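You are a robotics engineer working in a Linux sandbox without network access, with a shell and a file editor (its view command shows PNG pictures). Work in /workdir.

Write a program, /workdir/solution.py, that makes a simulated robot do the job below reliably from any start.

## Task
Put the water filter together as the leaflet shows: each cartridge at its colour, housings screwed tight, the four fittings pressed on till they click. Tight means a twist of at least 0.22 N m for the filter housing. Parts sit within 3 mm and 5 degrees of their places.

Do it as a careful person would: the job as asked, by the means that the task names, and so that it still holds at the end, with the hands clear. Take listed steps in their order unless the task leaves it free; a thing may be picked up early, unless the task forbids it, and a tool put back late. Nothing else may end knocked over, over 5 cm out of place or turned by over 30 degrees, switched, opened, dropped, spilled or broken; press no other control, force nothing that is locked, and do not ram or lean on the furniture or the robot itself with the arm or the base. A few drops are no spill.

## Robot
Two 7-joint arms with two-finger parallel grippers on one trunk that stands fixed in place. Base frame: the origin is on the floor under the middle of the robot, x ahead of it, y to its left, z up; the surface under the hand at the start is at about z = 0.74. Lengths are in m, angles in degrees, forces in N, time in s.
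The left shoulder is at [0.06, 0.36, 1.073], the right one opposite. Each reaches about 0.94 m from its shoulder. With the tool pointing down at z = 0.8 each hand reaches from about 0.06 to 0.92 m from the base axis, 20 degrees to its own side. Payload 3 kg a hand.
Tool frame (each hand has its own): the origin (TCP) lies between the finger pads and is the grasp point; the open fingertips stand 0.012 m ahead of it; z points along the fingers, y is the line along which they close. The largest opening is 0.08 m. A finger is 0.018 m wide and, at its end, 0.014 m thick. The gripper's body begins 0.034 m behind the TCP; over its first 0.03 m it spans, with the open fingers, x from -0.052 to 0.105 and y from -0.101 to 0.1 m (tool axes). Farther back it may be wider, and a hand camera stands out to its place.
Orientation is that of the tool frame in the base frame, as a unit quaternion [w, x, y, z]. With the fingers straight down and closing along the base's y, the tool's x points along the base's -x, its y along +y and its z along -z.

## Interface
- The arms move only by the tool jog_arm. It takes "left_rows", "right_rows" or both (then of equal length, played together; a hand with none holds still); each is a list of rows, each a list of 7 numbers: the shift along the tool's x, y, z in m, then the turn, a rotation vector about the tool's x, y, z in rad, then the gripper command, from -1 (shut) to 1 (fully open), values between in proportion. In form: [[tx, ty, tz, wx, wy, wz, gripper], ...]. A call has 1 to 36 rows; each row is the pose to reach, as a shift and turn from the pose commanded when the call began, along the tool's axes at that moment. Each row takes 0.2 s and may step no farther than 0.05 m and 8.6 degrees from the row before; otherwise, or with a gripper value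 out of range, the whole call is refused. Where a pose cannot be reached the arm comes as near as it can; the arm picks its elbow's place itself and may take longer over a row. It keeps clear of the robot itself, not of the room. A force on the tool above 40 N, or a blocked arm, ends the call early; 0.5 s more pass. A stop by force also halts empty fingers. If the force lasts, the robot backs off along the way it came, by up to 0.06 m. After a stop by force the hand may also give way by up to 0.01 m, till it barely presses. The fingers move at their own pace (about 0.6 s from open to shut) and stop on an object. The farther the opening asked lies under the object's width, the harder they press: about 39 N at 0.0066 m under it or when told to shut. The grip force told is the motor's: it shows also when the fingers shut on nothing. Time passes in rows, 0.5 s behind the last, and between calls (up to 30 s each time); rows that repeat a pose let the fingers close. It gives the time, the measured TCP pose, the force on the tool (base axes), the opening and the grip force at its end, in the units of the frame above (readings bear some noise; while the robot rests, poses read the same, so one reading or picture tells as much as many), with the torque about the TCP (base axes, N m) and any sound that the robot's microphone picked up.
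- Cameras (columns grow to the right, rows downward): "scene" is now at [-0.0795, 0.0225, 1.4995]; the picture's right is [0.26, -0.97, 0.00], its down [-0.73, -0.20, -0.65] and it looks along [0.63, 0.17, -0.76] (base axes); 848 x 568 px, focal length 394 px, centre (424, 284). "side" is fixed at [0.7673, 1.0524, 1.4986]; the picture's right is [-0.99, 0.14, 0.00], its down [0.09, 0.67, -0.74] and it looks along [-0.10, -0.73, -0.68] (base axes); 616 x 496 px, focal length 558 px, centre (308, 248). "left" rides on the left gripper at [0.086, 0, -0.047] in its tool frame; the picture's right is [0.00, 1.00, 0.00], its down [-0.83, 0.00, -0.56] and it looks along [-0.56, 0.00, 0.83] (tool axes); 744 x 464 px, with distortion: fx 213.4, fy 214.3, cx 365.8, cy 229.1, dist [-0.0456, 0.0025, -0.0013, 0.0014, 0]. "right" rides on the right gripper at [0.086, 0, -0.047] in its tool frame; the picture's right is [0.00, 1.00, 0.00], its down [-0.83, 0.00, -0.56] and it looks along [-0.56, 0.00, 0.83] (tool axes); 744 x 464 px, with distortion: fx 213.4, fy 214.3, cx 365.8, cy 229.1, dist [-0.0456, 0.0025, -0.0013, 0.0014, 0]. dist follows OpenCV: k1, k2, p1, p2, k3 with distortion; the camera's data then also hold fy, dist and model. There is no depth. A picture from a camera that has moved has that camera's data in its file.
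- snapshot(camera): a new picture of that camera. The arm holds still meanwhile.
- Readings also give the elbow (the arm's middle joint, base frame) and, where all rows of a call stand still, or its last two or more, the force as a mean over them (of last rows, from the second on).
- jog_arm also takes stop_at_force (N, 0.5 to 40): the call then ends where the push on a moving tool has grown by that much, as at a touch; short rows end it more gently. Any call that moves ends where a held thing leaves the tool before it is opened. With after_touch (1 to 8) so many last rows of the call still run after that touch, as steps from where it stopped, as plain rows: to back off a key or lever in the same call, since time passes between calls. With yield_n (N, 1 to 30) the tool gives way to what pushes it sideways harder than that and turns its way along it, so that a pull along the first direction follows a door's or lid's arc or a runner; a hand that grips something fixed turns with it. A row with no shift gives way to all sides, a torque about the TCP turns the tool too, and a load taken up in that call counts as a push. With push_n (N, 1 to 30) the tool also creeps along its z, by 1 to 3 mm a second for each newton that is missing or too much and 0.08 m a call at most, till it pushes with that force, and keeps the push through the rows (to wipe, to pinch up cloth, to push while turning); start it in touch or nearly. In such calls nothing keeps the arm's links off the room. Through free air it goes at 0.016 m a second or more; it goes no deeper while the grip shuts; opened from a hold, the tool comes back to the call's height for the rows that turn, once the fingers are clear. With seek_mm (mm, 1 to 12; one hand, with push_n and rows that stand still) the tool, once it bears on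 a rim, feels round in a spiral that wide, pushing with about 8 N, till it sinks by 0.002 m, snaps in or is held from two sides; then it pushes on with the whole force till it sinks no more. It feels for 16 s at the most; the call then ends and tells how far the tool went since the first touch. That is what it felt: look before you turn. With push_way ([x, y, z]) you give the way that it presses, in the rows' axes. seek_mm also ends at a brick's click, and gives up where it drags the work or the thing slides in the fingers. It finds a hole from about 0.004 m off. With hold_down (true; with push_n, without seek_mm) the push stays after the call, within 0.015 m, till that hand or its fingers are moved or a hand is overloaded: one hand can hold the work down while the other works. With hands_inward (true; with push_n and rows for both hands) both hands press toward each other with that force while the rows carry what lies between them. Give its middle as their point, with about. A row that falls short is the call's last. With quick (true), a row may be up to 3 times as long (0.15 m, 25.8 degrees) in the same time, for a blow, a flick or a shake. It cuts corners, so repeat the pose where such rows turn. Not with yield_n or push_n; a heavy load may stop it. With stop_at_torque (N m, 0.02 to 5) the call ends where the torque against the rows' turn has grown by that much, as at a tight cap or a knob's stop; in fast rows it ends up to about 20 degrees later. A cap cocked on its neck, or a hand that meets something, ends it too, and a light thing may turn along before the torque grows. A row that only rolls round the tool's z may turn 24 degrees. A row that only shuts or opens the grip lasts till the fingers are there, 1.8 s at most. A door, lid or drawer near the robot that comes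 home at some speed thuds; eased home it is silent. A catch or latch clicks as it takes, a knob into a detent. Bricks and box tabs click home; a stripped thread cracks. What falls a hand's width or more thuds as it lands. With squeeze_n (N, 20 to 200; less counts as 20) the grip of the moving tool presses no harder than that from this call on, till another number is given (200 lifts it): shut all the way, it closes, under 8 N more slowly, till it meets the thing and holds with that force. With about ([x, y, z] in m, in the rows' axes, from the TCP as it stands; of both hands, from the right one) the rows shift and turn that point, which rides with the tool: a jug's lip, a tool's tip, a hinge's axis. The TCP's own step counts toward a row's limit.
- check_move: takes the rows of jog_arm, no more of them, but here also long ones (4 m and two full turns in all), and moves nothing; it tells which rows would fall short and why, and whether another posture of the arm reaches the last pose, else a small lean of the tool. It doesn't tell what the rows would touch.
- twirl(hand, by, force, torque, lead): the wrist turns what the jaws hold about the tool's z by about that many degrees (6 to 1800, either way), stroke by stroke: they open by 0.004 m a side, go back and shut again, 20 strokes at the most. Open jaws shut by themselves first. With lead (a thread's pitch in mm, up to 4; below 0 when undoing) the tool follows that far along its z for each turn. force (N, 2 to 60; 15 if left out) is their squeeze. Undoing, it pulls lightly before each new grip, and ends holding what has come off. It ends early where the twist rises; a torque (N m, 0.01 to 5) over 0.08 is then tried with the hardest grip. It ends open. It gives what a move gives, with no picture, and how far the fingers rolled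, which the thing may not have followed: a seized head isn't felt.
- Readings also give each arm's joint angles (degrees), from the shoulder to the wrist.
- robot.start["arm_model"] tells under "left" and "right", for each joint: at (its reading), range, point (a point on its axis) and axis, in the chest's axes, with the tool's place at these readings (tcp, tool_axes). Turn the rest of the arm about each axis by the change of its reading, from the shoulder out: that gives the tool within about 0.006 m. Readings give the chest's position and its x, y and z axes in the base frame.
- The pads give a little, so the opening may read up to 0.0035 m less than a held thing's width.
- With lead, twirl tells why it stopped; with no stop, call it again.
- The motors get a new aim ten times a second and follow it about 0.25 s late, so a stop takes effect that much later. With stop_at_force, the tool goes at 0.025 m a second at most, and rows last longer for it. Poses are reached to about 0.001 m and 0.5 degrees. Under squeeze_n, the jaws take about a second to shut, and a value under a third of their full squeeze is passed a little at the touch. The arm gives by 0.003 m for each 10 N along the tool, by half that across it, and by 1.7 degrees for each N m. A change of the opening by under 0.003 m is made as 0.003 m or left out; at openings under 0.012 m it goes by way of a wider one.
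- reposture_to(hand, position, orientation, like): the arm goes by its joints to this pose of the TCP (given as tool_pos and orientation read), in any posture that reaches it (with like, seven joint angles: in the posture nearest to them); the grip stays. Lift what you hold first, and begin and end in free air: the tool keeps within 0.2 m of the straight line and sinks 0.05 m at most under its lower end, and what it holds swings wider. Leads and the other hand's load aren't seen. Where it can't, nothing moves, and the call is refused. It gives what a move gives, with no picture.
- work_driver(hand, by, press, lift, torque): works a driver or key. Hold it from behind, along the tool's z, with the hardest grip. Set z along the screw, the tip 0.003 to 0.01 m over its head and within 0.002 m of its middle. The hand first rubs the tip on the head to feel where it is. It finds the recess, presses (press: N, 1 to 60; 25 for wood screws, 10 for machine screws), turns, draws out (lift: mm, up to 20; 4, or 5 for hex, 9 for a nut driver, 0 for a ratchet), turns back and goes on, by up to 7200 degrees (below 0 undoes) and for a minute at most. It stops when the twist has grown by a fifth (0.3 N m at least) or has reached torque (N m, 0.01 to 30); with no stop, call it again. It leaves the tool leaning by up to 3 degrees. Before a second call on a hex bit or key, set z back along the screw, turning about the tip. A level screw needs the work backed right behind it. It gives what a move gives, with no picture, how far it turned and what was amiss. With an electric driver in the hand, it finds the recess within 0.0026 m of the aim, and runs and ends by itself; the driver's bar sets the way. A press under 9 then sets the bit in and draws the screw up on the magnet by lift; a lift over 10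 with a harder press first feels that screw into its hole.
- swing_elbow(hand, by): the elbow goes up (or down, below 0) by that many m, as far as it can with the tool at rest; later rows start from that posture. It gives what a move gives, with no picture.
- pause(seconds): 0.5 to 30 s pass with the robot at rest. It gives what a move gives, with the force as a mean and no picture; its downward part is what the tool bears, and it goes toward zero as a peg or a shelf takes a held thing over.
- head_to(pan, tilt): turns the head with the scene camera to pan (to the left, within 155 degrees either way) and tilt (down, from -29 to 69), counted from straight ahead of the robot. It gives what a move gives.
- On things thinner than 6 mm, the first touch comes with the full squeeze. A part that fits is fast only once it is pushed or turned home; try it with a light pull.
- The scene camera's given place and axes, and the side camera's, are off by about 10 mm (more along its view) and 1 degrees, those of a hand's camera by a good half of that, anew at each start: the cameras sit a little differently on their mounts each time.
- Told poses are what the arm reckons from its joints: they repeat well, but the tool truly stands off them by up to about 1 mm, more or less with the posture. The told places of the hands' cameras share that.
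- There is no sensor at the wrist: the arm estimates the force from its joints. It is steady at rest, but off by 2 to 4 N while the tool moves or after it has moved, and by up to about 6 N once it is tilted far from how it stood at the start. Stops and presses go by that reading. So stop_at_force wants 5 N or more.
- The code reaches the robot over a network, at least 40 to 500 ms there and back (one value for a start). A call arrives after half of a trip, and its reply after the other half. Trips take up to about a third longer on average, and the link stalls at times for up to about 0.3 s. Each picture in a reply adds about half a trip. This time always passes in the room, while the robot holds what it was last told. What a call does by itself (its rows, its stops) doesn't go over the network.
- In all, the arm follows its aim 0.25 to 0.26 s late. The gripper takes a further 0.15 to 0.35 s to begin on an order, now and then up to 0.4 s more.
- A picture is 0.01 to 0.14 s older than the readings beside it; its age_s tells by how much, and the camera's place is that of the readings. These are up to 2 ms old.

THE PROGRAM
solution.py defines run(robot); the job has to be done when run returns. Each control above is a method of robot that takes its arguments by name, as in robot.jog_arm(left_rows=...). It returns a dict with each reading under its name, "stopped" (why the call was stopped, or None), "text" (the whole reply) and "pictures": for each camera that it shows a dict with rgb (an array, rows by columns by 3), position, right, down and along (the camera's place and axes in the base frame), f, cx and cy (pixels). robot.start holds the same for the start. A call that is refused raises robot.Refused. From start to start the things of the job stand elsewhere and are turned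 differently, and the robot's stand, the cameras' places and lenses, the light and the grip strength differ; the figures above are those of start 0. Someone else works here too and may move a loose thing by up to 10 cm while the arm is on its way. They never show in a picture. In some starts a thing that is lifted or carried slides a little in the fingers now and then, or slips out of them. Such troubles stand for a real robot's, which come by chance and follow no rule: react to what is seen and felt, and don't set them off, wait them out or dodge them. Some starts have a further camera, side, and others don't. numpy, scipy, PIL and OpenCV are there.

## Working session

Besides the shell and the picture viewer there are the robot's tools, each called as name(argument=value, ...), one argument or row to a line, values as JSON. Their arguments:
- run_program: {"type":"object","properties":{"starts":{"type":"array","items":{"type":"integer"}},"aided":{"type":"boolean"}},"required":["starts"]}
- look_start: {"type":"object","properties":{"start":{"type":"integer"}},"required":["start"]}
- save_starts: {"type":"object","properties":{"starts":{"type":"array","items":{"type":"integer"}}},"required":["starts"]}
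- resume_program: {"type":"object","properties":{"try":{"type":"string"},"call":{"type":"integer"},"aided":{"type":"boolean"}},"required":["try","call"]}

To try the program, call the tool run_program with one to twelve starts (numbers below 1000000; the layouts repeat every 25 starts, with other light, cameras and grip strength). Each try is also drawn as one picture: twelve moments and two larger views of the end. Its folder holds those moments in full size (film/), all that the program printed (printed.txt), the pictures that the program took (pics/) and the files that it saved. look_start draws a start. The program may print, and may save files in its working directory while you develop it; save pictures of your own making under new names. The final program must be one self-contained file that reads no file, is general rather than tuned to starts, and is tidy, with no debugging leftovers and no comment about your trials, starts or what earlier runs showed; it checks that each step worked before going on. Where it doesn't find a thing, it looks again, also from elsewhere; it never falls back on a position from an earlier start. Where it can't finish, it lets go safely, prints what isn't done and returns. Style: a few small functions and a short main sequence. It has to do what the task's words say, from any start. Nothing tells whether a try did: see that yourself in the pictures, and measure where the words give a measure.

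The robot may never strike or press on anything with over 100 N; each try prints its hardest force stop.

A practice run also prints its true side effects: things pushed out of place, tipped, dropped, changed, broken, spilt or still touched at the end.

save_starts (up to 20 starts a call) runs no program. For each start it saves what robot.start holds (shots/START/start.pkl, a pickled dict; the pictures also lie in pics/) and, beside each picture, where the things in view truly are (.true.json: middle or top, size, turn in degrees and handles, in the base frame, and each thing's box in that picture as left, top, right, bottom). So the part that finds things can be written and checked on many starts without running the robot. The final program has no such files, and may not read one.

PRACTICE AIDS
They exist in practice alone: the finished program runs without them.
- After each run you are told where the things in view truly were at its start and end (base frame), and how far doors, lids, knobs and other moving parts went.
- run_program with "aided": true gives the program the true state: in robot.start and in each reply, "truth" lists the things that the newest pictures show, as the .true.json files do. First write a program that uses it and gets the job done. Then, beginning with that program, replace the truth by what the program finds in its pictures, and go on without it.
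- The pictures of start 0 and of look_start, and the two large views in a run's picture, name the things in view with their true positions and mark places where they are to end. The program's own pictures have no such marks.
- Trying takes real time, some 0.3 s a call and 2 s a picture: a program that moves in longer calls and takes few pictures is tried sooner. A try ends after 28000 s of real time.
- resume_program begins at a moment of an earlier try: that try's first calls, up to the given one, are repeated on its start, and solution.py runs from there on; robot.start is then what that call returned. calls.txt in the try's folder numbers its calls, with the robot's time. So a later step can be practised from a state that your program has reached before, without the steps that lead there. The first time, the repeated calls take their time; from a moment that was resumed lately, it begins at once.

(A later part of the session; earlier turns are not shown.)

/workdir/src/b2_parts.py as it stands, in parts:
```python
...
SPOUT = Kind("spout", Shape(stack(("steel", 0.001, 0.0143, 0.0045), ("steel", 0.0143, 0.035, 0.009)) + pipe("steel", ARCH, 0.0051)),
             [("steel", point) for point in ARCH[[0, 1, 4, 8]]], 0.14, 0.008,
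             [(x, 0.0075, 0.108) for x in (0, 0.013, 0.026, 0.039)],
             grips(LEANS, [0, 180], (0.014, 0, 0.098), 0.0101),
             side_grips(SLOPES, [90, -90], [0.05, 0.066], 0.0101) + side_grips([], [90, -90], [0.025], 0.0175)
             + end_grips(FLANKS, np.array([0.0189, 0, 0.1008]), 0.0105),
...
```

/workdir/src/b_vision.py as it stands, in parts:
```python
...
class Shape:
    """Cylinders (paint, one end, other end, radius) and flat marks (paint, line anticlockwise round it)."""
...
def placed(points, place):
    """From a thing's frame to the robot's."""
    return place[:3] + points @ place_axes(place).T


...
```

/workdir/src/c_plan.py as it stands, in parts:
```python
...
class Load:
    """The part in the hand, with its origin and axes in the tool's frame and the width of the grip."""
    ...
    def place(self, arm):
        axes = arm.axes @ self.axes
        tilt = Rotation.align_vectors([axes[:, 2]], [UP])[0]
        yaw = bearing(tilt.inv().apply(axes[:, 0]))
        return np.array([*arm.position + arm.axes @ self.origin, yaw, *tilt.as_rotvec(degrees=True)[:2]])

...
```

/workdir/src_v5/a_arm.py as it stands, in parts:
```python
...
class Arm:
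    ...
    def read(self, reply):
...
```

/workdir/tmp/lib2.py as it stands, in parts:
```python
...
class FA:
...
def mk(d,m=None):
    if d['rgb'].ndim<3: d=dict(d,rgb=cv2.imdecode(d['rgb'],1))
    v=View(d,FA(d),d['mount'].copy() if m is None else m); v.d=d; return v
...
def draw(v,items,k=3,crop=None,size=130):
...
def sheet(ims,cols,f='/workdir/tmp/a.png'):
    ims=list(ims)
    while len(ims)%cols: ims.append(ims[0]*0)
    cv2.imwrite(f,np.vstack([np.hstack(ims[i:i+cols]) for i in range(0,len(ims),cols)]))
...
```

```bash
cd /workdir; cat lg.sh lf.sh; grep -n "===== spout" runs/052_start104/log.txt | head; awk '/===== spout/{f=1} f' runs/052_start104/log.txt | cut -c1-170 | head -150
```

```text
#!/bin/bash
sed -E 's/np.int64//g; s/, / /g; s/ +/ /g; s/stop_at_//; s/cartridge/cart/' /workdir/runs/$1*/log.txt | cut -c1-${2:-150}
#!/bin/bash
# condensed log from a section on: lf.sh RUN PATTERN [width]
./lg.sh $1 ${3:-160} | awk -v p="$2" '$0~p{f=1} f' | awk '/ press [85] /{if(s=="") s=$1" touch:"; s=s" "($4==8?"*":"")$NF; next} {if(s!=""){print s}; s=""; print} END{if(s!="")print s}' | grep -v 'MOVED.*board'
224: 614 1085 ===== spout [-0.162, -0.022, 0, 90] [65.0, 79.0, 50.0]
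 614 1085 ===== spout [-0.162, -0.022, 0, 90] [65.0, 79.0, 50.0]
 614 1085   plan [180.0, 5.0, 0.014, 0.0, 0.098, 0.01, 0.0, 0.0] pick [-31.0, 10.0] False swing 15 0s
 618 1092   sight board ok [0.7758 0.6059 0.7480 43 0 0] [0.86] 
 618 1092   spout True False [0.8393 0.6661 0.7480 134 -4 -3] [0.37] 
 620 1094   sight board ok [0.7759 0.6062 0.7480 43 0 0] [0.86] 
 620 1094   spout True False [0.8395 0.6663 0.7480 134 -4 -3] [0.29] 
 625 1103   taken 0.01 0.01 dz -0.1
 627 1109   !! {} the held thing left the tool; the comman [] [0.641, 0.415, 0.877] [1.7, 1.3, 0.4] 0.0
 627 1109 TROUBLE <run_path>.Trouble: stopped in row 19 (left hand): the held thing left
 632 1116   base ok [0.6327, 0.2843, 0.774, 45.6701] [0.73] 
 632 1116 HUNT spout
 635 1120   sight board ok [0.7750 0.6056 0.7480 44 0 0] [0.99] 
 635 1120   spout False False [0.6548 0.4039 0.7798 141 -1 -2] [-0.18] 
 635 1120   spout False True [0.6548 0.4039 0.7798 141 -1 -2] [-0.18] 
 646 1153   sight spout NO [0.7947 0.3732 0.7668 226 -63 -65] [0.23, 0.13, 0.17] 
 658 1174   sight spout NO [0.5627 0.2666 0.7448 306 44 -61] [0.2, 0.19, 0.03] 
 662 1184   sight board ok [0.7757 0.6057 0.7480 43 0 0] [0.85] 
 662 1184   spout False False [0.6548 0.4039 0.7798 141 -1 -2] [0.09] 
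 662 1184   spout False True [0.6548 0.4039 0.7798 141 -1 -2] [0.09] 
 674 1222   sight spout NO [0.9612 0.6895 0.7868 242 -35 -66] [0.14, 0.06, 0.18] 
 685 1243   sight spout ok [0.6400 0.4850 0.7497 129 44 -78] [0.49, 0.4, 0.57] 
 685 1243   found [0.6400 0.4850 0.7497 129 44 -78] 45s
 685 1243   plan [270.0, -90.0, -0.0, -0.008, 0.025, 0.018, 0.0, 3.0] pick [29.0, -0.0] [0.4232 0.2341 0.7649 -30 -78 45] swing 0 9s
 688 1257   sight spout ok [0.6398 0.4851 0.7497 133 44 -78] [0.51] 
 690 1259   sight spout ok [0.6400 0.4850 0.7497 131 44 -78] [0.53] 
 695 1267   taken 0.0177 0.0177 dz 0.3
 701 1281   sight board NO [0.7757 0.6057 0.7480 43 0 0] [0.0] 
 701 1281   load ok ([0.27], '') 0.0177 
 703 1287   press 8 left -2.5
 705 1290 HUNT spout
 709 1295   sight board NO [0.7757 0.6057 0.7480 43 0 0] [0.0] 
 709 1295   sight board NO [0.7057 0.5197 0.7480 13 0 0] [0.2] 
 709 1295   spout False False [0.4232 0.2341 0.7649 -30 -78 45] [0.21] 
 709 1295   spout False True [0.4232 0.2341 0.7649 -30 -78 45] [0.21] 
 709 1295 UNTWIST [-122.6, 36.5, 138.6, 156.9, -28.3, 55.8, -21.3]
 712 1322    now [-15.4, -28.0, 2.2, 139.4, 0.9, 68.5, -13.8] [0.45, 0.45, 1.12, -0.0, 0.0]
 722 1339   sight spout ok [0.4238 0.2321 0.7410 -28 -62 38] [0.47, 0.36, 0.36] 
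 722 1339   found [0.4238 0.2321 0.7410 -28 -62 38] 21s
 722 1339   plan [90.0, 40.0, -0.0, -0.008, 0.05, 0.01, 0.0, 3.0] pick [60.0, -33.0] [0.5352 0.1531 0.7760 -50 0 0] swing 0 9s
 725 1355   sight spout ok [0.4238 0.2343 0.7410 -26 -62 38] [0.52] 
 727 1356   sight spout ok [0.4233 0.2348 0.7410 -24 -62 38] [0.55] 
 731 1364 TROUBLE <run_path>.Trouble: the grip missed
 737 1374   base ok [0.6325, 0.2843, 0.774, 45.6886] [0.75] 
 737 1374 HUNT spout
 740 1377   sight board NO [0.7757 0.6057 0.7480 43 0 0] [0.0] 
 740 1377   sight board NO [0.7037 0.5197 0.7480 3 0 0] [0.24] 
 740 1377   spout False False [0.4238 0.2321 0.7410 -28 -62 38] [0.41] 
 740 1377   spout False True [0.4238 0.2321 0.7410 -28 -62 38] [0.41] 
 752 1414   sight spout NO [0.6939 0.4132 0.7568 314 52 -54] [0.25, 0.18, 0.19] 
 756 1425   sight board NO [0.7757 0.6057 0.7480 43 0 0] [0.0] 
 756 1425   sight board NONE
 756 1425   spout False False [0.4238 0.2321 0.7410 -28 -62 38] [0.37] 
 756 1425   spout False True [0.4238 0.2321 0.7410 -28 -62 38] [0.37] 
 757 1449 SHORT travel views_round [0.31, 0.35, 0.92, -85.06, -0.25] for [0.16, 0.51, 0.92, 0.28, 0.0] [-55.0, -99.0, 76.0, 174.0, 77.0, 100.0, -134.0] row 9 (row 9: join
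 758 1450 SHORT travel views_round [0.31, 0.35, 0.92, -84.32, -0.09] for [0.11, 0.56, 0.92, 30.0, 0.0] [-55.0, -98.0, 76.0, 174.0, 77.0, 100.0, -134.0] row 1 (row 1: join
 760 1452 SHORT travel views_round [0.31, 0.36, 0.92, -82.46, -0.12] for [0.15, 0.51, 0.92, 65.16, -0.02] [-56.0, -98.0, 76.0, 174.0, 76.0, 100.0, -132.0] row 1 (row 1: j
 761 1453 SHORT travel views_round [0.31, 0.36, 0.92, -81.24, -0.04] for [0.15, 0.51, 0.92, 65.59, -0.03] [-56.0, -98.0, 76.0, 174.0, 76.0, 100.0, -131.0] row 1 (row 1: j
 763 1454 SHORT travel views_round [0.31, 0.36, 0.92, -80.67, -0.04] for [0.11, 0.56, 0.92, -50.0, 0.0] [-57.0, -99.0, 76.0, 174.0, 76.0, 100.0, -131.0] row 1 (row 1: joi
 764 1455 SHORT travel views_round [0.31, 0.36, 0.92, -80.67, -0.09] for [0.11, 0.56, 0.92, -50.0, 0.0] [-58.0, -98.0, 76.0, 174.0, 76.0, 101.0, -132.0] row 1 (row 1: joi
 765 1455   sight spout NONE
 766 1457 SHORT travel views_round [0.31, 0.36, 0.92, -79.7, 0.07] for [0.15, 0.54, 0.92, 20.0, 0.0] [-58.0, -98.0, 76.0, 174.0, 76.0, 101.0, -132.0] row 1 (row 1: joint 
 767 1458 SHORT travel views_round [0.31, 0.36, 0.92, -78.72, -0.1] for [0.15, 0.54, 0.92, 20.0, 0.0] [-58.0, -98.0, 75.0, 174.0, 76.0, 101.0, -131.0] row 1 (row 1: joint
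 769 1460 SHORT travel views_round [0.3, 0.37, 0.92, -78.72, -0.02] for [0.15, 0.54, 0.92, -60.0, 0.0] [-58.0, -98.0, 75.0, 174.0, 75.0, 100.0, -131.0] row 1 (row 1: join
 770 1460 SHORT travel views_round [0.3, 0.37, 0.93, -78.23, -0.44] for [0.15, 0.54, 0.92, -60.0, 0.0] [-59.0, -98.0, 75.0, 174.0, 75.0, 101.0, -131.0] row 1 (row 1: join
 772 1462 SHORT travel views_round [0.3, 0.37, 0.92, -76.67, -0.54] for [0.18, 0.51, 0.92, 70.3, -0.07] [-59.0, -98.0, 75.0, 174.0, 75.0, 100.0, -130.0] row 1 (row 1: joi
 773 1463 SHORT travel views_round [0.3, 0.37, 0.93, -75.71, -0.46] for [0.18, 0.51, 0.92, 70.56, -0.09] [-59.0, -98.0, 75.0, 174.0, 75.0, 100.0, -129.0] row 1 (row 1: jo
 774 1463   sight spout NONE
 784 1480   sight spout NO [0.5603 -0.1014 0.7772 46 -73 -76] [0.09, 0.09, 0.16] 
 796 1503   sight spout NO [0.5423 0.1166 0.7569 46 -52 -54] [0.35, 0.24, 0.22] 
 799 1510   sight board ok [0.7735 0.6046 0.7480 43 0 0] [0.91] 
 799 1510   spout False False [0.4238 0.2321 0.7410 -28 -62 38] [0.4] 
 799 1510   spout False True [0.4238 0.2321 0.7410 -28 -62 38] [0.4] 
 811 1546   sight spout NO [0.5358 0.0060 0.7509 -26 -67 33] [0.22, 0.15, 0.06] 
 815 1555   sight board NO [0.7735 0.6046 0.7480 43 0 0] [0.0] 
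 815 1555   sight board NO [0.6955 0.5086 0.7480 3 0 0] [0.18] 
 815 1555   spout False False [0.4238 0.2321 0.7410 -28 -62 38] [0.26] 
 815 1555   spout False True [0.4238 0.2321 0.7410 -28 -62 38] [0.26] 
 826 1586   sight spout NO [0.4271 0.2311 0.7449 -26 -67 33] [0.34, 0.34, 0.4] 
 838 1608   sight spout NO [0.4271 0.2291 0.7449 -26 -67 33] [0.4, 0.38, 0.31] 
 848 1628   sight spout NO [0.4826 -0.1423 0.7809 38 -59 -46] [0.16, 0.12, 0.21] 
 851 1637   sight board ok [0.7744 0.6056 0.7480 43 0 0] [0.95] 
 851 1637   spout False False [0.4238 0.2321 0.7410 -28 -62 38] [0.07] 
 851 1637   spout False True [0.4238 0.2321 0.7410 -28 -62 38] [0.07] 
 851 1637 UNTWIST [-145.8, -73.7, 93.2, 79.5, 68.3, 89.9, -89.2]
 854 1659    now [-15.2, -28.0, 1.9, 139.4, 1.0, 68.5, -13.9] [0.45, 0.45, 1.12, -0.0, 0.115]
 865 1676   sight spout NO [0.7942 0.3748 0.7668 226 -63 -65] [0.21, 0.18, 0.17] 
 876 1696   sight spout NO [0.7618 0.2078 0.7449 -26 -67 33] [0.07, 0.2, 0.16] 
 886 1716   sight spout NO [0.7082 0.4182 0.7628 306 44 -61] [0.21, 0.19, 0.17] 
 889 1723   sight board ok [0.7757 0.6056 0.7480 43 0 0] [1.0] 
 889 1723   spout False False [0.4238 0.2321 0.7410 -28 -62 38] [0.0] 
 889 1723   spout False True [0.4238 0.2321 0.7410 -28 -62 38] [0.0] 
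 901 1755   sight spout NO [0.7725 0.8747 0.7508 386 67 33] [0.07, 0.09, 0.15] 
 912 1776   sight spout NO [0.6987 0.8395 0.7952 410 67 80] [0.11, 0.07, 0.18] 
 924 1801   sight spout NO [0.6942 0.8182 0.7832 402 78 70] [0.18, 0.08, 0.19] 
 935 1825   sight spout NO [0.7011 0.6628 0.7508 226 -52 -54] [0.1, 0.11, 0.13] 
 938 1836   sight board ok [0.7753 0.6058 0.7480 43 0 0] [0.74] 
 938 1836   spout False False [0.4238 0.2321 0.7410 -28 -62 38] [0.34] 
 938 1836   spout False True [0.4238 0.2321 0.7410 -28 -62 38] [0.34] 
 948 1876   sight spout NO [0.5456 0.2762 0.7869 -42 -56 50] [0.15, 0.12, 0.12] 
 960 1897   sight spout NO [0.5016 0.2202 0.7629 -42 -56 50] [0.18, 0.21, 0.19] 
 971 1917   sight spout NO [0.5723 0.2744 0.7449 -34 -62 42] [0.22, 0.17, 0.13] 
 975 1928   sight board ok [0.7747 0.6058 0.7480 44 0 0] [0.91] 
 975 1928   spout False False [0.4238 0.2321 0.7410 -28 -62 38] [0.42] 
 975 1928   spout False True [0.4238 0.2321 0.7410 -28 -62 38] [0.42] 
 985 1965   sight spout NO [0.4272 0.2279 0.7449 -26 -67 33] [0.35, 0.4, 0.32] 
 986 1972 SHORT travel views_round [0.25, 0.2, 0.92, -75.2, -0.47] for [0.22, 0.19, 0.92, -90.0, 0.0] [-18.0, -99.0, 76.0, 174.0, 77.0, 101.0, -86.0] row 15 (row 15: join
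 987 1973 SHORT travel views_round [0.25, 0.2, 0.92, -77.66, -0.52] for [0.22, 0.19, 0.92, -90.0, 0.0] [-16.0, -99.0, 76.0, 174.0, 76.0, 100.0, -88.0] row 1 (row 1: joint
 989 1974 SHORT travel views_round [0.24, 0.19, 0.92, -91.62, -0.48] for [0.22, 0.19, 0.92, -170.0, 0.0] [-15.0, -99.0, 76.0, 174.0, 77.0, 100.0, -100.0] row 3 (row 3: jo
 990 1976 SHORT travel views_round [0.24, 0.19, 0.92, -102.34, -0.54] for [0.22, 0.19, 0.92, -170.0, 0.0] [-14.0, -99.0, 76.0, 174.0, 77.0, 100.0, -110.0] row 2 (row 2: j
 992 1978 SHORT travel views_round [0.24, 0.19, 0.92, -81.24, -0.66] for [0.22, 0.19, 0.92, -10.0, 0.0] [-13.0, -99.0, 76.0, 174.0, 77.0, 101.0, -88.0] row 4 (row 4: join
 993 1979 SHORT travel views_round [0.24, 0.19, 0.92, -62.93, -1.08] for [0.22, 0.19, 0.92, -10.0, 0.0] [-13.0, -99.0, 76.0, 174.0, 76.0, 101.0, -69.0] row 3 (row 3: join
 994 1979   sight spout NO [0.2562 0.2220 0.7728 322 71 -55] [0.09, 0.21, 0.09] 
 997 1984   sight board NO [0.7747 0.6058 0.7480 44 0 0] [0.0] 
 997 1984   sight board NONE
 997 1984   spout False False [0.4238 0.2321 0.7410 -28 -62 38] [0.35] 
 997 1984   spout False True [0.4238 0.2321 0.7410 -28 -62 38] [0.35] 
1009 2021   sight spout NO [0.2913 -0.0129 0.7668 210 -78 -45] [0.08, 0.12, 0.05] 
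1019 2043   sight spout NO [0.5501 0.0027 0.7448 290 26 -70] [0.18, 0.24, 0.02] 
1021 2051 SHORT travel views_round [0.26, 0.21, 0.92, -92.75, -0.08] for [0.24, 0.23, 0.92, -80.0, 0.0] [-20.0, -99.0, 76.0, 174.0, 78.0, 100.0, -106.0] row 11 (row 11: j
1022 2052 SHORT travel views_round [0.26, 0.21, 0.92, -92.27, 0.0] for [0.24, 0.23, 0.92, -80.0, 0.0] [-20.0, -99.0, 76.0, 174.0, 77.0, 100.0, -106.0] row 1 (row 1: joint
1024 2053 SHORT travel views_round [0.26, 0.21, 0.92, -99.65, -0.31] for [0.24, 0.23, 0.92, -160.0, 0.0] [-20.0, -99.0, 76.0, 174.0, 77.0, 100.0, -114.0] row 2 (row 2: jo
1025 2054 SHORT travel views_round [0.26, 0.21, 0.92, -103.49, -0.3] for [0.24, 0.23, 0.92, -160.0, 0.0] [-20.0, -99.0, 76.0, 174.0, 77.0, 100.0, -118.0] row 1 (row 1: jo
1027 2056 SHORT travel views_round [0.26, 0.21, 0.92, -92.43, -0.32] for [0.24, 0.23, 0.92, -0.0, 0.0] [-20.0, -99.0, 76.0, 174.0, 77.0, 100.0, -106.0] row 2 (row 2: join
1028 2057 SHORT travel views_round [0.26, 0.21, 0.92, -85.22, -0.66] for [0.24, 0.23, 0.92, -0.0, 0.0] [-20.0, -99.0, 76.0, 174.0, 77.0, 100.0, -99.0] row 2 (row 2: joint
1029 2057   sight spout NO [0.1956 0.2918 0.7449 230 48 57] [0.13, 0.11, 0.08] 
1040 2075   sight spout NO [0.2972 0.0166 0.7448 218 -59 -46] [0.18, 0.15, 0.03] 
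1040 2075 TROUBLE <run_path>.NotFound: it is not in sight
1045 2086   base ok [0.6318, 0.2844, 0.774, 45.6281] [0.74] 
1045 2086 HUNT spout
1048 2090   sight board NO [0.7747 0.6058 0.7480 44 0 0] [0.0] 
1048 2090   sight board NO [0.7027 0.5198 0.7480 4 0 0] [0.22] 
1048 2090   spout False False [0.4238 0.2321 0.7410 -28 -62 38] [0.43] 
1048 2090   spout False True [0.4238 0.2321 0.7410 -28 -62 38] [0.43] 
1059 2125   sight spout NO [0.4748 0.1801 0.7772 402 78 70] [0.25, 0.26, 0.15] 
1063 2132   sight board NO [0.7747 0.6058 0.7480 44 0 0] [0.0] 
1063 2132   sight board NONE
1063 2132   spout False False [0.4238 0.2321 0.7410 -28 -62 38] [0.37] 
1063 2132   spout False True [0.4238 0.2321 0.7410 -28 -62 38] [0.37] 
1074 2171   sight spout ok [0.4418 0.2188 0.7410 -5 -68 16] [0.29, 0.35, 0.21] 
1074 2171   found [0.4418 0.2188 0.7410 -5 -68 16] 45s
1074 2171   plan [90.0, 45.0, -0.0, -0.008, 0.066, 0.01, 0.0, 3.0] pick [79.0, -25.0] [0.5342 0.1532 0.7760 -50 0 0] swing 0 9s
1077 2187   sight spout NO [0.4418 0.2188 0.7410 -5 -68 16] [0.12] 
1077 2187 HUNT spout
1082 2196   sight board NO [0.7747 0.6058 0.7480 44 0 0] [0.0] 
1082 2196   sight board NO [0.7067 0.5178 0.7480 14 0 0] [0.24] 
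1082 2196   spout False False [0.4418 0.2188 0.7410 -5 -68 16] [0.24] 
1082 2196   spout False True [0.4418 0.2188 0.7410 -5 -68 16] [0.24] 
1085 2218   sight board NO [0.7747 0.6058 0.7480 44 0 0] [0.0] 
1085 2218   sight board NONE
1085 2218   spout False False [0.4418 0.2188 0.7410 -5 -68 16] [0.19] 
```

```bash
cd /workdir; awk '/===== spout/{f=1} f' runs/052_start106/log.txt | cut -c1-170 | grep -v "press 5" | head -90; cat tmp/t12.py; cat tmp/lib2.py
```

```text
 597 1003 ===== spout [-0.162, -0.022, 0, 90] [32.0, 48.0, 54.0]
 597 1003   plan [180.0, 5.0, 0.014, 0.0, 0.098, 0.01, 0.0, 0.0] pick [-34.0, 10.0] False swing 0 0s
 601 1010   sight board ok [0.7825 0.5919 0.7480 55 0 0] [0.88] 
 601 1010   spout True False [0.8320 0.6640 0.7480 146 -3 -4] [0.45] 
 603 1012   sight board ok [0.7827 0.5919 0.7480 56 0 0] [0.89] 
 603 1012   spout True False [0.8322 0.6641 0.7480 146 -3 -4] [0.33] 
 608 1020   taken 0.0101 0.0101 dz 0.2
 613 1030   load SLID ([0.23], '') 0.0101 [0.5119 0.2147 0.7559 133 -10 -9]
 613 1030   base ok [0.6649, 0.2887, 0.774, 43.1727] [0.62] 
 617 1035   load ok ([0.28], '') 0.0101 
 617 1035   base ok [0.664, 0.2881, 0.774, 43.0507] [0.66] 
 620 1042   press 8 left 2.1
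 622 1047   press 33 left -9.2
 624 1051   press 33 left -6.5
 628 1057   load SLID ([0.19], '') 0.0101 [0.4901 0.2369 0.7688 133 4 4]
 628 1057   base ok [0.6652, 0.2881, 0.774, 43.0962] [0.59] 
 631 1060   load ok ([0.22], '') 0.0101 
 631 1060   base ok [0.6644, 0.2879, 0.774, 43.0648] [0.63] 
 634 1067   press 8 left 2.0
 636 1072   press 33 left -11.0
 638 1076   press 33 left -5.7
 642 1081   load SLID ([0.19], '') 0.0103 [0.4999 0.2260 0.7522 133 -2 -1]
 642 1081   base ok [0.6648, 0.2886, 0.774, 43.0984] [0.54] 
 646 1086   load ok ([0.24], '') 0.0103 
 646 1086   base ok [0.6642, 0.2882, 0.774, 43.087] [0.67] 
 649 1093   press 8 left 1.9
 651 1098   press 33 left 2.2
 653 1104   press 33 left 1.9
 657 1109   load SLID ([0.22], '') 0.0101 [0.4970 0.2299 0.7764 133 -1 -2]
 657 1109   base ok [0.6651, 0.2885, 0.774, 43.1844] [0.66] 
 660 1113   load ok ([0.21], '') 0.0101 
 660 1113   base ok [0.6643, 0.288, 0.774, 43.027] [0.74] 
 663 1119   press 8 left 1.8
 663 1119 TROUBLE <run_path>.Trouble: it has not clicked home
 666 1130 SHORT travel back_off [0.81, 0.64, 0.89, -34.56, -2.35] for [0.82, 0.67, 0.9, -34.01, -2.09] [-27.0, 74.0, 24.0, 28.0, -26.0, 81.0, -50.0] row 16 (row 16: the a
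 667 1130 SHORT travel back_off [0.81, 0.64, 0.89, -34.92, -2.46] for [0.82, 0.67, 0.9, -34.01, -2.09] [-25.0, 72.0, 17.0, 30.0, -19.0, 80.0, -51.0] row 1 (row 1: the arm
 668 1131 SHORT feel g [0.81, 0.64, 0.89, -34.7, -2.21] for [0.82, 0.67, 0.89, -34.01, -2.09] [-24.0, 72.0, 12.0, 31.0, -14.0, 80.0, -52.0] row 1 (row 1: the arm is stret
 670 1134 SHORT let_go back_off [0.81, 0.64, 0.92, -34.44, -2.14] for [0.81, 0.64, 0.95, -34.57, -2.12] [-22.0, 70.0, 7.0, 29.0, -9.0, 83.0, -53.0] row 3 (row 3: the arm 
 673 1139   base ok [0.6645, 0.2889, 0.774, 43.1201] [0.73] 
 673 1139 HUNT spout
 676 1144   sight board ok [0.7817 0.5921 0.7480 56 0 0] [0.83] 
 676 1144   spout False False [0.8218 0.6345 0.7688 146 -3 -4] [-0.07] 
 676 1144   spout False True [0.8218 0.6345 0.7688 146 -3 -4] [-0.07] 
 687 1176   sight spout ok [0.8174 0.6515 0.7466 200 81 46] [0.46, 0.4, 0.31] 
 687 1176   found [0.8174 0.6515 0.7466 200 81 46] 19s
 687 1176   NUDGE [0.829, 0.601, 0.763, -10.0, 10.0] [-0.021, -0.036] 9s
 697 1216   base ok [0.6648, 0.2889, 0.774, 43.1878] [0.73] 
 697 1216 HUNT spout
 700 1221   sight board ok [0.7813 0.5922 0.7480 56 0 0] [0.9] 
 700 1221   spout False False [0.8069 0.6333 0.7466 200 81 46] [0.01] 
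 700 1221   spout False True [0.8069 0.6333 0.7466 200 81 46] [0.01] 
 711 1256   sight spout ok [0.7856 0.6222 0.7804 239 57 97] [0.39, 0.42, 0.21] 
 711 1256   found [0.7856 0.6222 0.7804 239 57 97] 22s
 711 1256   plan [90.0, 110.0, -0.0, -0.008, 0.025, 0.018, 0.0, 3.0] pick [-30.0, -2.0] [0.4031 0.2052 0.7649 -30 -78 45] swing 0 10s
 715 1274   sight spout ok [0.7868 0.6237 0.7804 236 57 97] [0.2] 
 717 1275   sight spout ok [0.7848 0.6246 0.7804 231 57 97] [0.22] 
 721 1282 TROUBLE <run_path>.Trouble: the grip missed
 727 1290   base ok [0.6651, 0.2887, 0.774, 43.1261] [0.73] 
 727 1290 HUNT spout
 730 1295   sight board ok [0.7812 0.5915 0.7480 55 0 0] [0.84] 
 730 1295   spout False False [0.7856 0.6222 0.7804 239 57 97] [0.2] 
 730 1295   spout False True [0.7856 0.6222 0.7804 239 57 97] [0.2] 
 741 1329   sight spout ok [0.8217 0.6384 0.7529 201 85 46] [0.45, 0.47, 0.35] 
 741 1329   found [0.8217 0.6384 0.7529 201 85 46] 21s
 741 1329   NUDGE [0.831, 0.631, 0.769, -30.0, 10.0] [-0.021, -0.036] 8s
 752 1371   base ok [0.665, 0.2889, 0.774, 43.1243] [0.74] 
 752 1371 HUNT spout
 755 1376   sight board ok [0.7807 0.5910 0.7480 55 0 0] [0.88] 
 755 1376   spout False False [0.8112 0.6202 0.7529 201 85 46] [0.05] 
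 755 1376   spout False True [0.8112 0.6202 0.7529 201 85 46] [0.05] 
 765 1407   sight spout ok [0.7864 0.5847 0.7810 233 58 93] [0.43, 0.42, 0.19] 
 765 1407   found [0.7864 0.5847 0.7810 233 58 93] 19s
 765 1407   plan [90.0, 110.0, -0.0, -0.008, 0.025, 0.018, 0.0, 3.0] pick [-30.0, 0.0] [0.4031 0.2052 0.7649 -30 -78 45] swing 0 10s
 769 1424   sight spout ok [0.7859 0.5853 0.7810 236 58 93] [0.22] 
 771 1425   sight spout ok [0.7877 0.5852 0.7810 237 58 93] [0.26] 
 775 1432 TROUBLE <run_path>.Trouble: the grip missed
 781 1440   base ok [0.6651, 0.2888, 0.774, 43.1326] [0.76] 
 781 1440 HUNT spout
 784 1445   sight board ok [0.7807 0.5909 0.7480 55 0 0] [0.87] 
 784 1445   spout False False [0.7864 0.5847 0.7810 233 58 93] [0.4] 
 784 1445   spout False True [0.7864 0.5847 0.7810 233 58 93] [0.4] 
 795 1477   sight spout ok [0.7891 0.5864 0.7776 239 61 88] [0.47, 0.47, 0.2] 
 795 1477   found [0.7891 0.5864 0.7776 239 61 88] 19s
 795 1477   plan [90.0, 110.0, -0.0, -0.008, 0.05, 0.01, 0.0, 3.0] pick [-36.0, 3.0] [0.4031 0.2052 0.7649 -30 -78 45] swing 0 10s
 799 1494   sight spout ok [0.7902 0.5860 0.7776 244 61 88] [0.19] 
 801 1496   sight spout ok [0.7899 0.5854 0.7776 243 61 88] [0.21] 
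 805 1502 TROUBLE <run_path>.Trouble: the grip missed
 811 1511   base ok [0.6649, 0.2889, 0.774, 43.1151] [0.73] 
 811 1511 HUNT spout
 814 1515   sight board ok [0.7802 0.5912 0.7480 55 0 0] [0.88] 
exec(open('/workdir/tmp/lib2.py').read())
V=pickle.load(open('/workdir/tmp/VS.pkl','rb')); ims=[]
for i,(r,d,h) in enumerate(V):
    v=mk(d); L=Load(None,h['origin'],h['axes'],.01); p=L.place(FA(d)); T=[t for t in d['truth'] or [] if t['name']=='spout']
    e=(placed(np.array([.0165,0,.054]),p)-T[0]['centre'])*1000 if T else None
    a=FA(d).pose
    if e is None or np.abs(e).max()>2.8: print(i,r,d['n'],None if e is None else (np.array([e@heading(a[3]),e@heading(a[3]+90),e[2]]).round(1),T[0]['tilt'],round(tilt_of(p))),a[4].round())
import pickle,glob,time,sys,os,json
os.environ['OPENBLAS_NUM_THREADS']='1'
exec(''.join(open(f).read() for f in sorted(glob.glob('/workdir/src/*.py'),key=lambda f:f.replace('b2','bz'))))
np.set_printoptions(precision=4,suppress=True,linewidth=170)
KINDS={k.name:k for k,_ in sum(LEAFLET,[])}
class FA:
    def __init__(s,d): s.position,s.axes=d['tool']; s.width=d['w']; s.shoulder=np.array([.06,.36,1.073]); s.aim,s.aim_axes=s.position,s.axes
    unwound=Arm.unwound; pose=Arm.pose
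def mk(d,m=None):
    if d['rgb'].ndim<3: d=dict(d,rgb=cv2.imdecode(d['rgb'],1))
    v=View(d,FA(d),d['mount'].copy() if m is None else m); v.d=d; return v
def loadrun(r):
    f=glob.glob('/workdir/runs/%s*/views.pkl'%r)[0]; f=open(f,'rb'); D={}
    while True:
        try: d=pickle.load(f)
        except Exception: return D
        for d in d if isinstance(d,list) else [d]: D[d['n']]=d
def mkjob(d):
    job=Job.__new__(Job); job.arm=FA(d); job.mount=d['mount']; job.base=d['base']; job.bench=d['bench']; job.table=.74; job.mishaps=[]; job.clarity=.5
    job.parts=[Part(**{k:x for k,x in dict(p,kind=KINDS[p['kind']]).items() if k in Part.__dataclass_fields__}) for p in d['parts']]
    job.board=Part(BOARD,d.get('board')); job.load=d['held'] and Load(**{k:x for k,x in dict(d['held'],part=job.parts[d['held']['part']]).items() if k!='source'}); return job
def draw(v,items,k=3,crop=None,size=130):
    im=cv2.resize((v.rgb*(.6+.4*v.free[...,None])).astype(np.uint8)[...,::-1],None,fx=k,fy=k,interpolation=cv2.INTER_CUBIC)
    for o,p in items:
        e,pt=o.outline((v.eye-p[:3])@place_axes(p)); e=placed(e,p); mid,inw=v.normals(e); f,ok=v.trace(e,pt,1.5)
        for q,n,g in zip(mid,inw,ok):
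            P=lambda q:tuple(np.round((q+.5)*k-.5).astype(int).clip(-9999,9999).tolist())
            cv2.circle(im,P(q),1,(0,255,0) if g.any() else (255,0,255),-1)
    if crop is not None:
        c=(v.pixels(np.array(crop))*k).astype(int); s=int(size*k)//2; im=np.pad(im,((s,s),(s,s),(0,0))); c=np.clip(c,0,np.array(im.shape[1::-1])-2*s); im=im[c[1]:c[1]+2*s,c[0]:c[0]+2*s]
    return im[::-1,::-1].copy()
def sheet(ims,cols,f='/workdir/tmp/a.png'):
    ims=list(ims)
    while len(ims)%cols: ims.append(ims[0]*0)
    cv2.imwrite(f,np.vstack([np.hstack(ims[i:i+cols]) for i in range(0,len(ims),cols)]))
def layout(s):
    T={}
    for f in glob.glob(f'/workdir/shots/{s}/pics/*.true.json'):
        for t in json.load(open(f))['things']: T[(t['name'],tuple(t['centre']))]=t
    T=list(T.values()); job=Job.__new__(Job); job.arm=FA(dict(tool=(np.array([.5,.4,1.]),tool_axes(np.zeros(5))),w=.08)); job.table=.74; job.load=None; job.mishaps=[]
    b=[t for t in T if t['name']=='filter base'][0]; job.base=job.bench=np.array([*(b['centre'][:2]+.004*heading(b['yaw']+180)[:2]),.774,b['yaw']+180,0,0])
    N={'seal':'housing seal','housing':'filter housing','yellow cartridge':'sediment','black cartridge':'carbon','green cartridge':'mineral'}
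    job.parts=[]
    for k,_ in sum(LEAFLET,[]):
        t=[t for t in T if N.get(k.name,k.name) in t['name']][0]; T.remove(t); yaw=wrapped(t['yaw']+270) if k.keyed else 0
        p=np.array([*(t['centre'][:2]-{'elbow':.0055,'spout':.0165}.get(k.name,0)*heading(yaw)[:2]),.74+k.rest,yaw,0,0]); p=k.standing(p,[yaw])[0]; p[:2]-=.0056*heading(yaw)[:2]*(k is SPOUT); job.parts.append(Part(k,p,p))
    st,el=[q.place for q in job.parts if q.kind in(STOPPER,ELBOW)]; job.board=Part(BOARD,np.r_[(st+el)[:2]/2,.748,bearing(el-st),0,0])
    return job
```

```bash
cd /workdir; cat tmp/t7.py; cat > tmp/t13.py <<'E'
exec(open('/workdir/tmp/lib2.py').read())
V=pickle.load(open('/workdir/tmp/VS.pkl','rb')); ims=[]
for i in map(int,sys.argv[1:]):
    r,d,h=V[i]
    v=mk(d); L=Load(None,h['origin'],h['axes'],.01); p=L.place(FA(d))
    c=placed(np.array([0.005,0,.05]),p)
    a=draw(v,[],4,c,100); b=draw(v,[(Shape(SPOUT.shape.cylinders,SPOUT.glints),p)],4,c,100)
    cv2.putText(a,'%d %s %d'%(i,r,d['n']),(5,15),0,.5,(0,255,255),1)
    ims+= [a,b]
sheet(ims,4)
E
python tmp/t13.py 128 129 74 75 120 140
```

```text
exec(open('/workdir/tmp/lib2.py').read())
ims=[]
for a in sys.argv[1:]:
    r,n=a.split(':'); D=loadrun(r); d=D[min(D,key=lambda k:abs(k-int(n)))]; v=mk(d); k=KINDS[d['part']]; p=d['load'] if d['load'] is not None else d['place']
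    v=v.without(v.fingers); print(a,d['n'],support([v],k.shape,p,least_seen=.4),pose_of(*d['tool']))
    ims.append(draw(v,[(k.shape,p)],3,k.cloud(p).mean(0),150))
sheet(ims,4)
```

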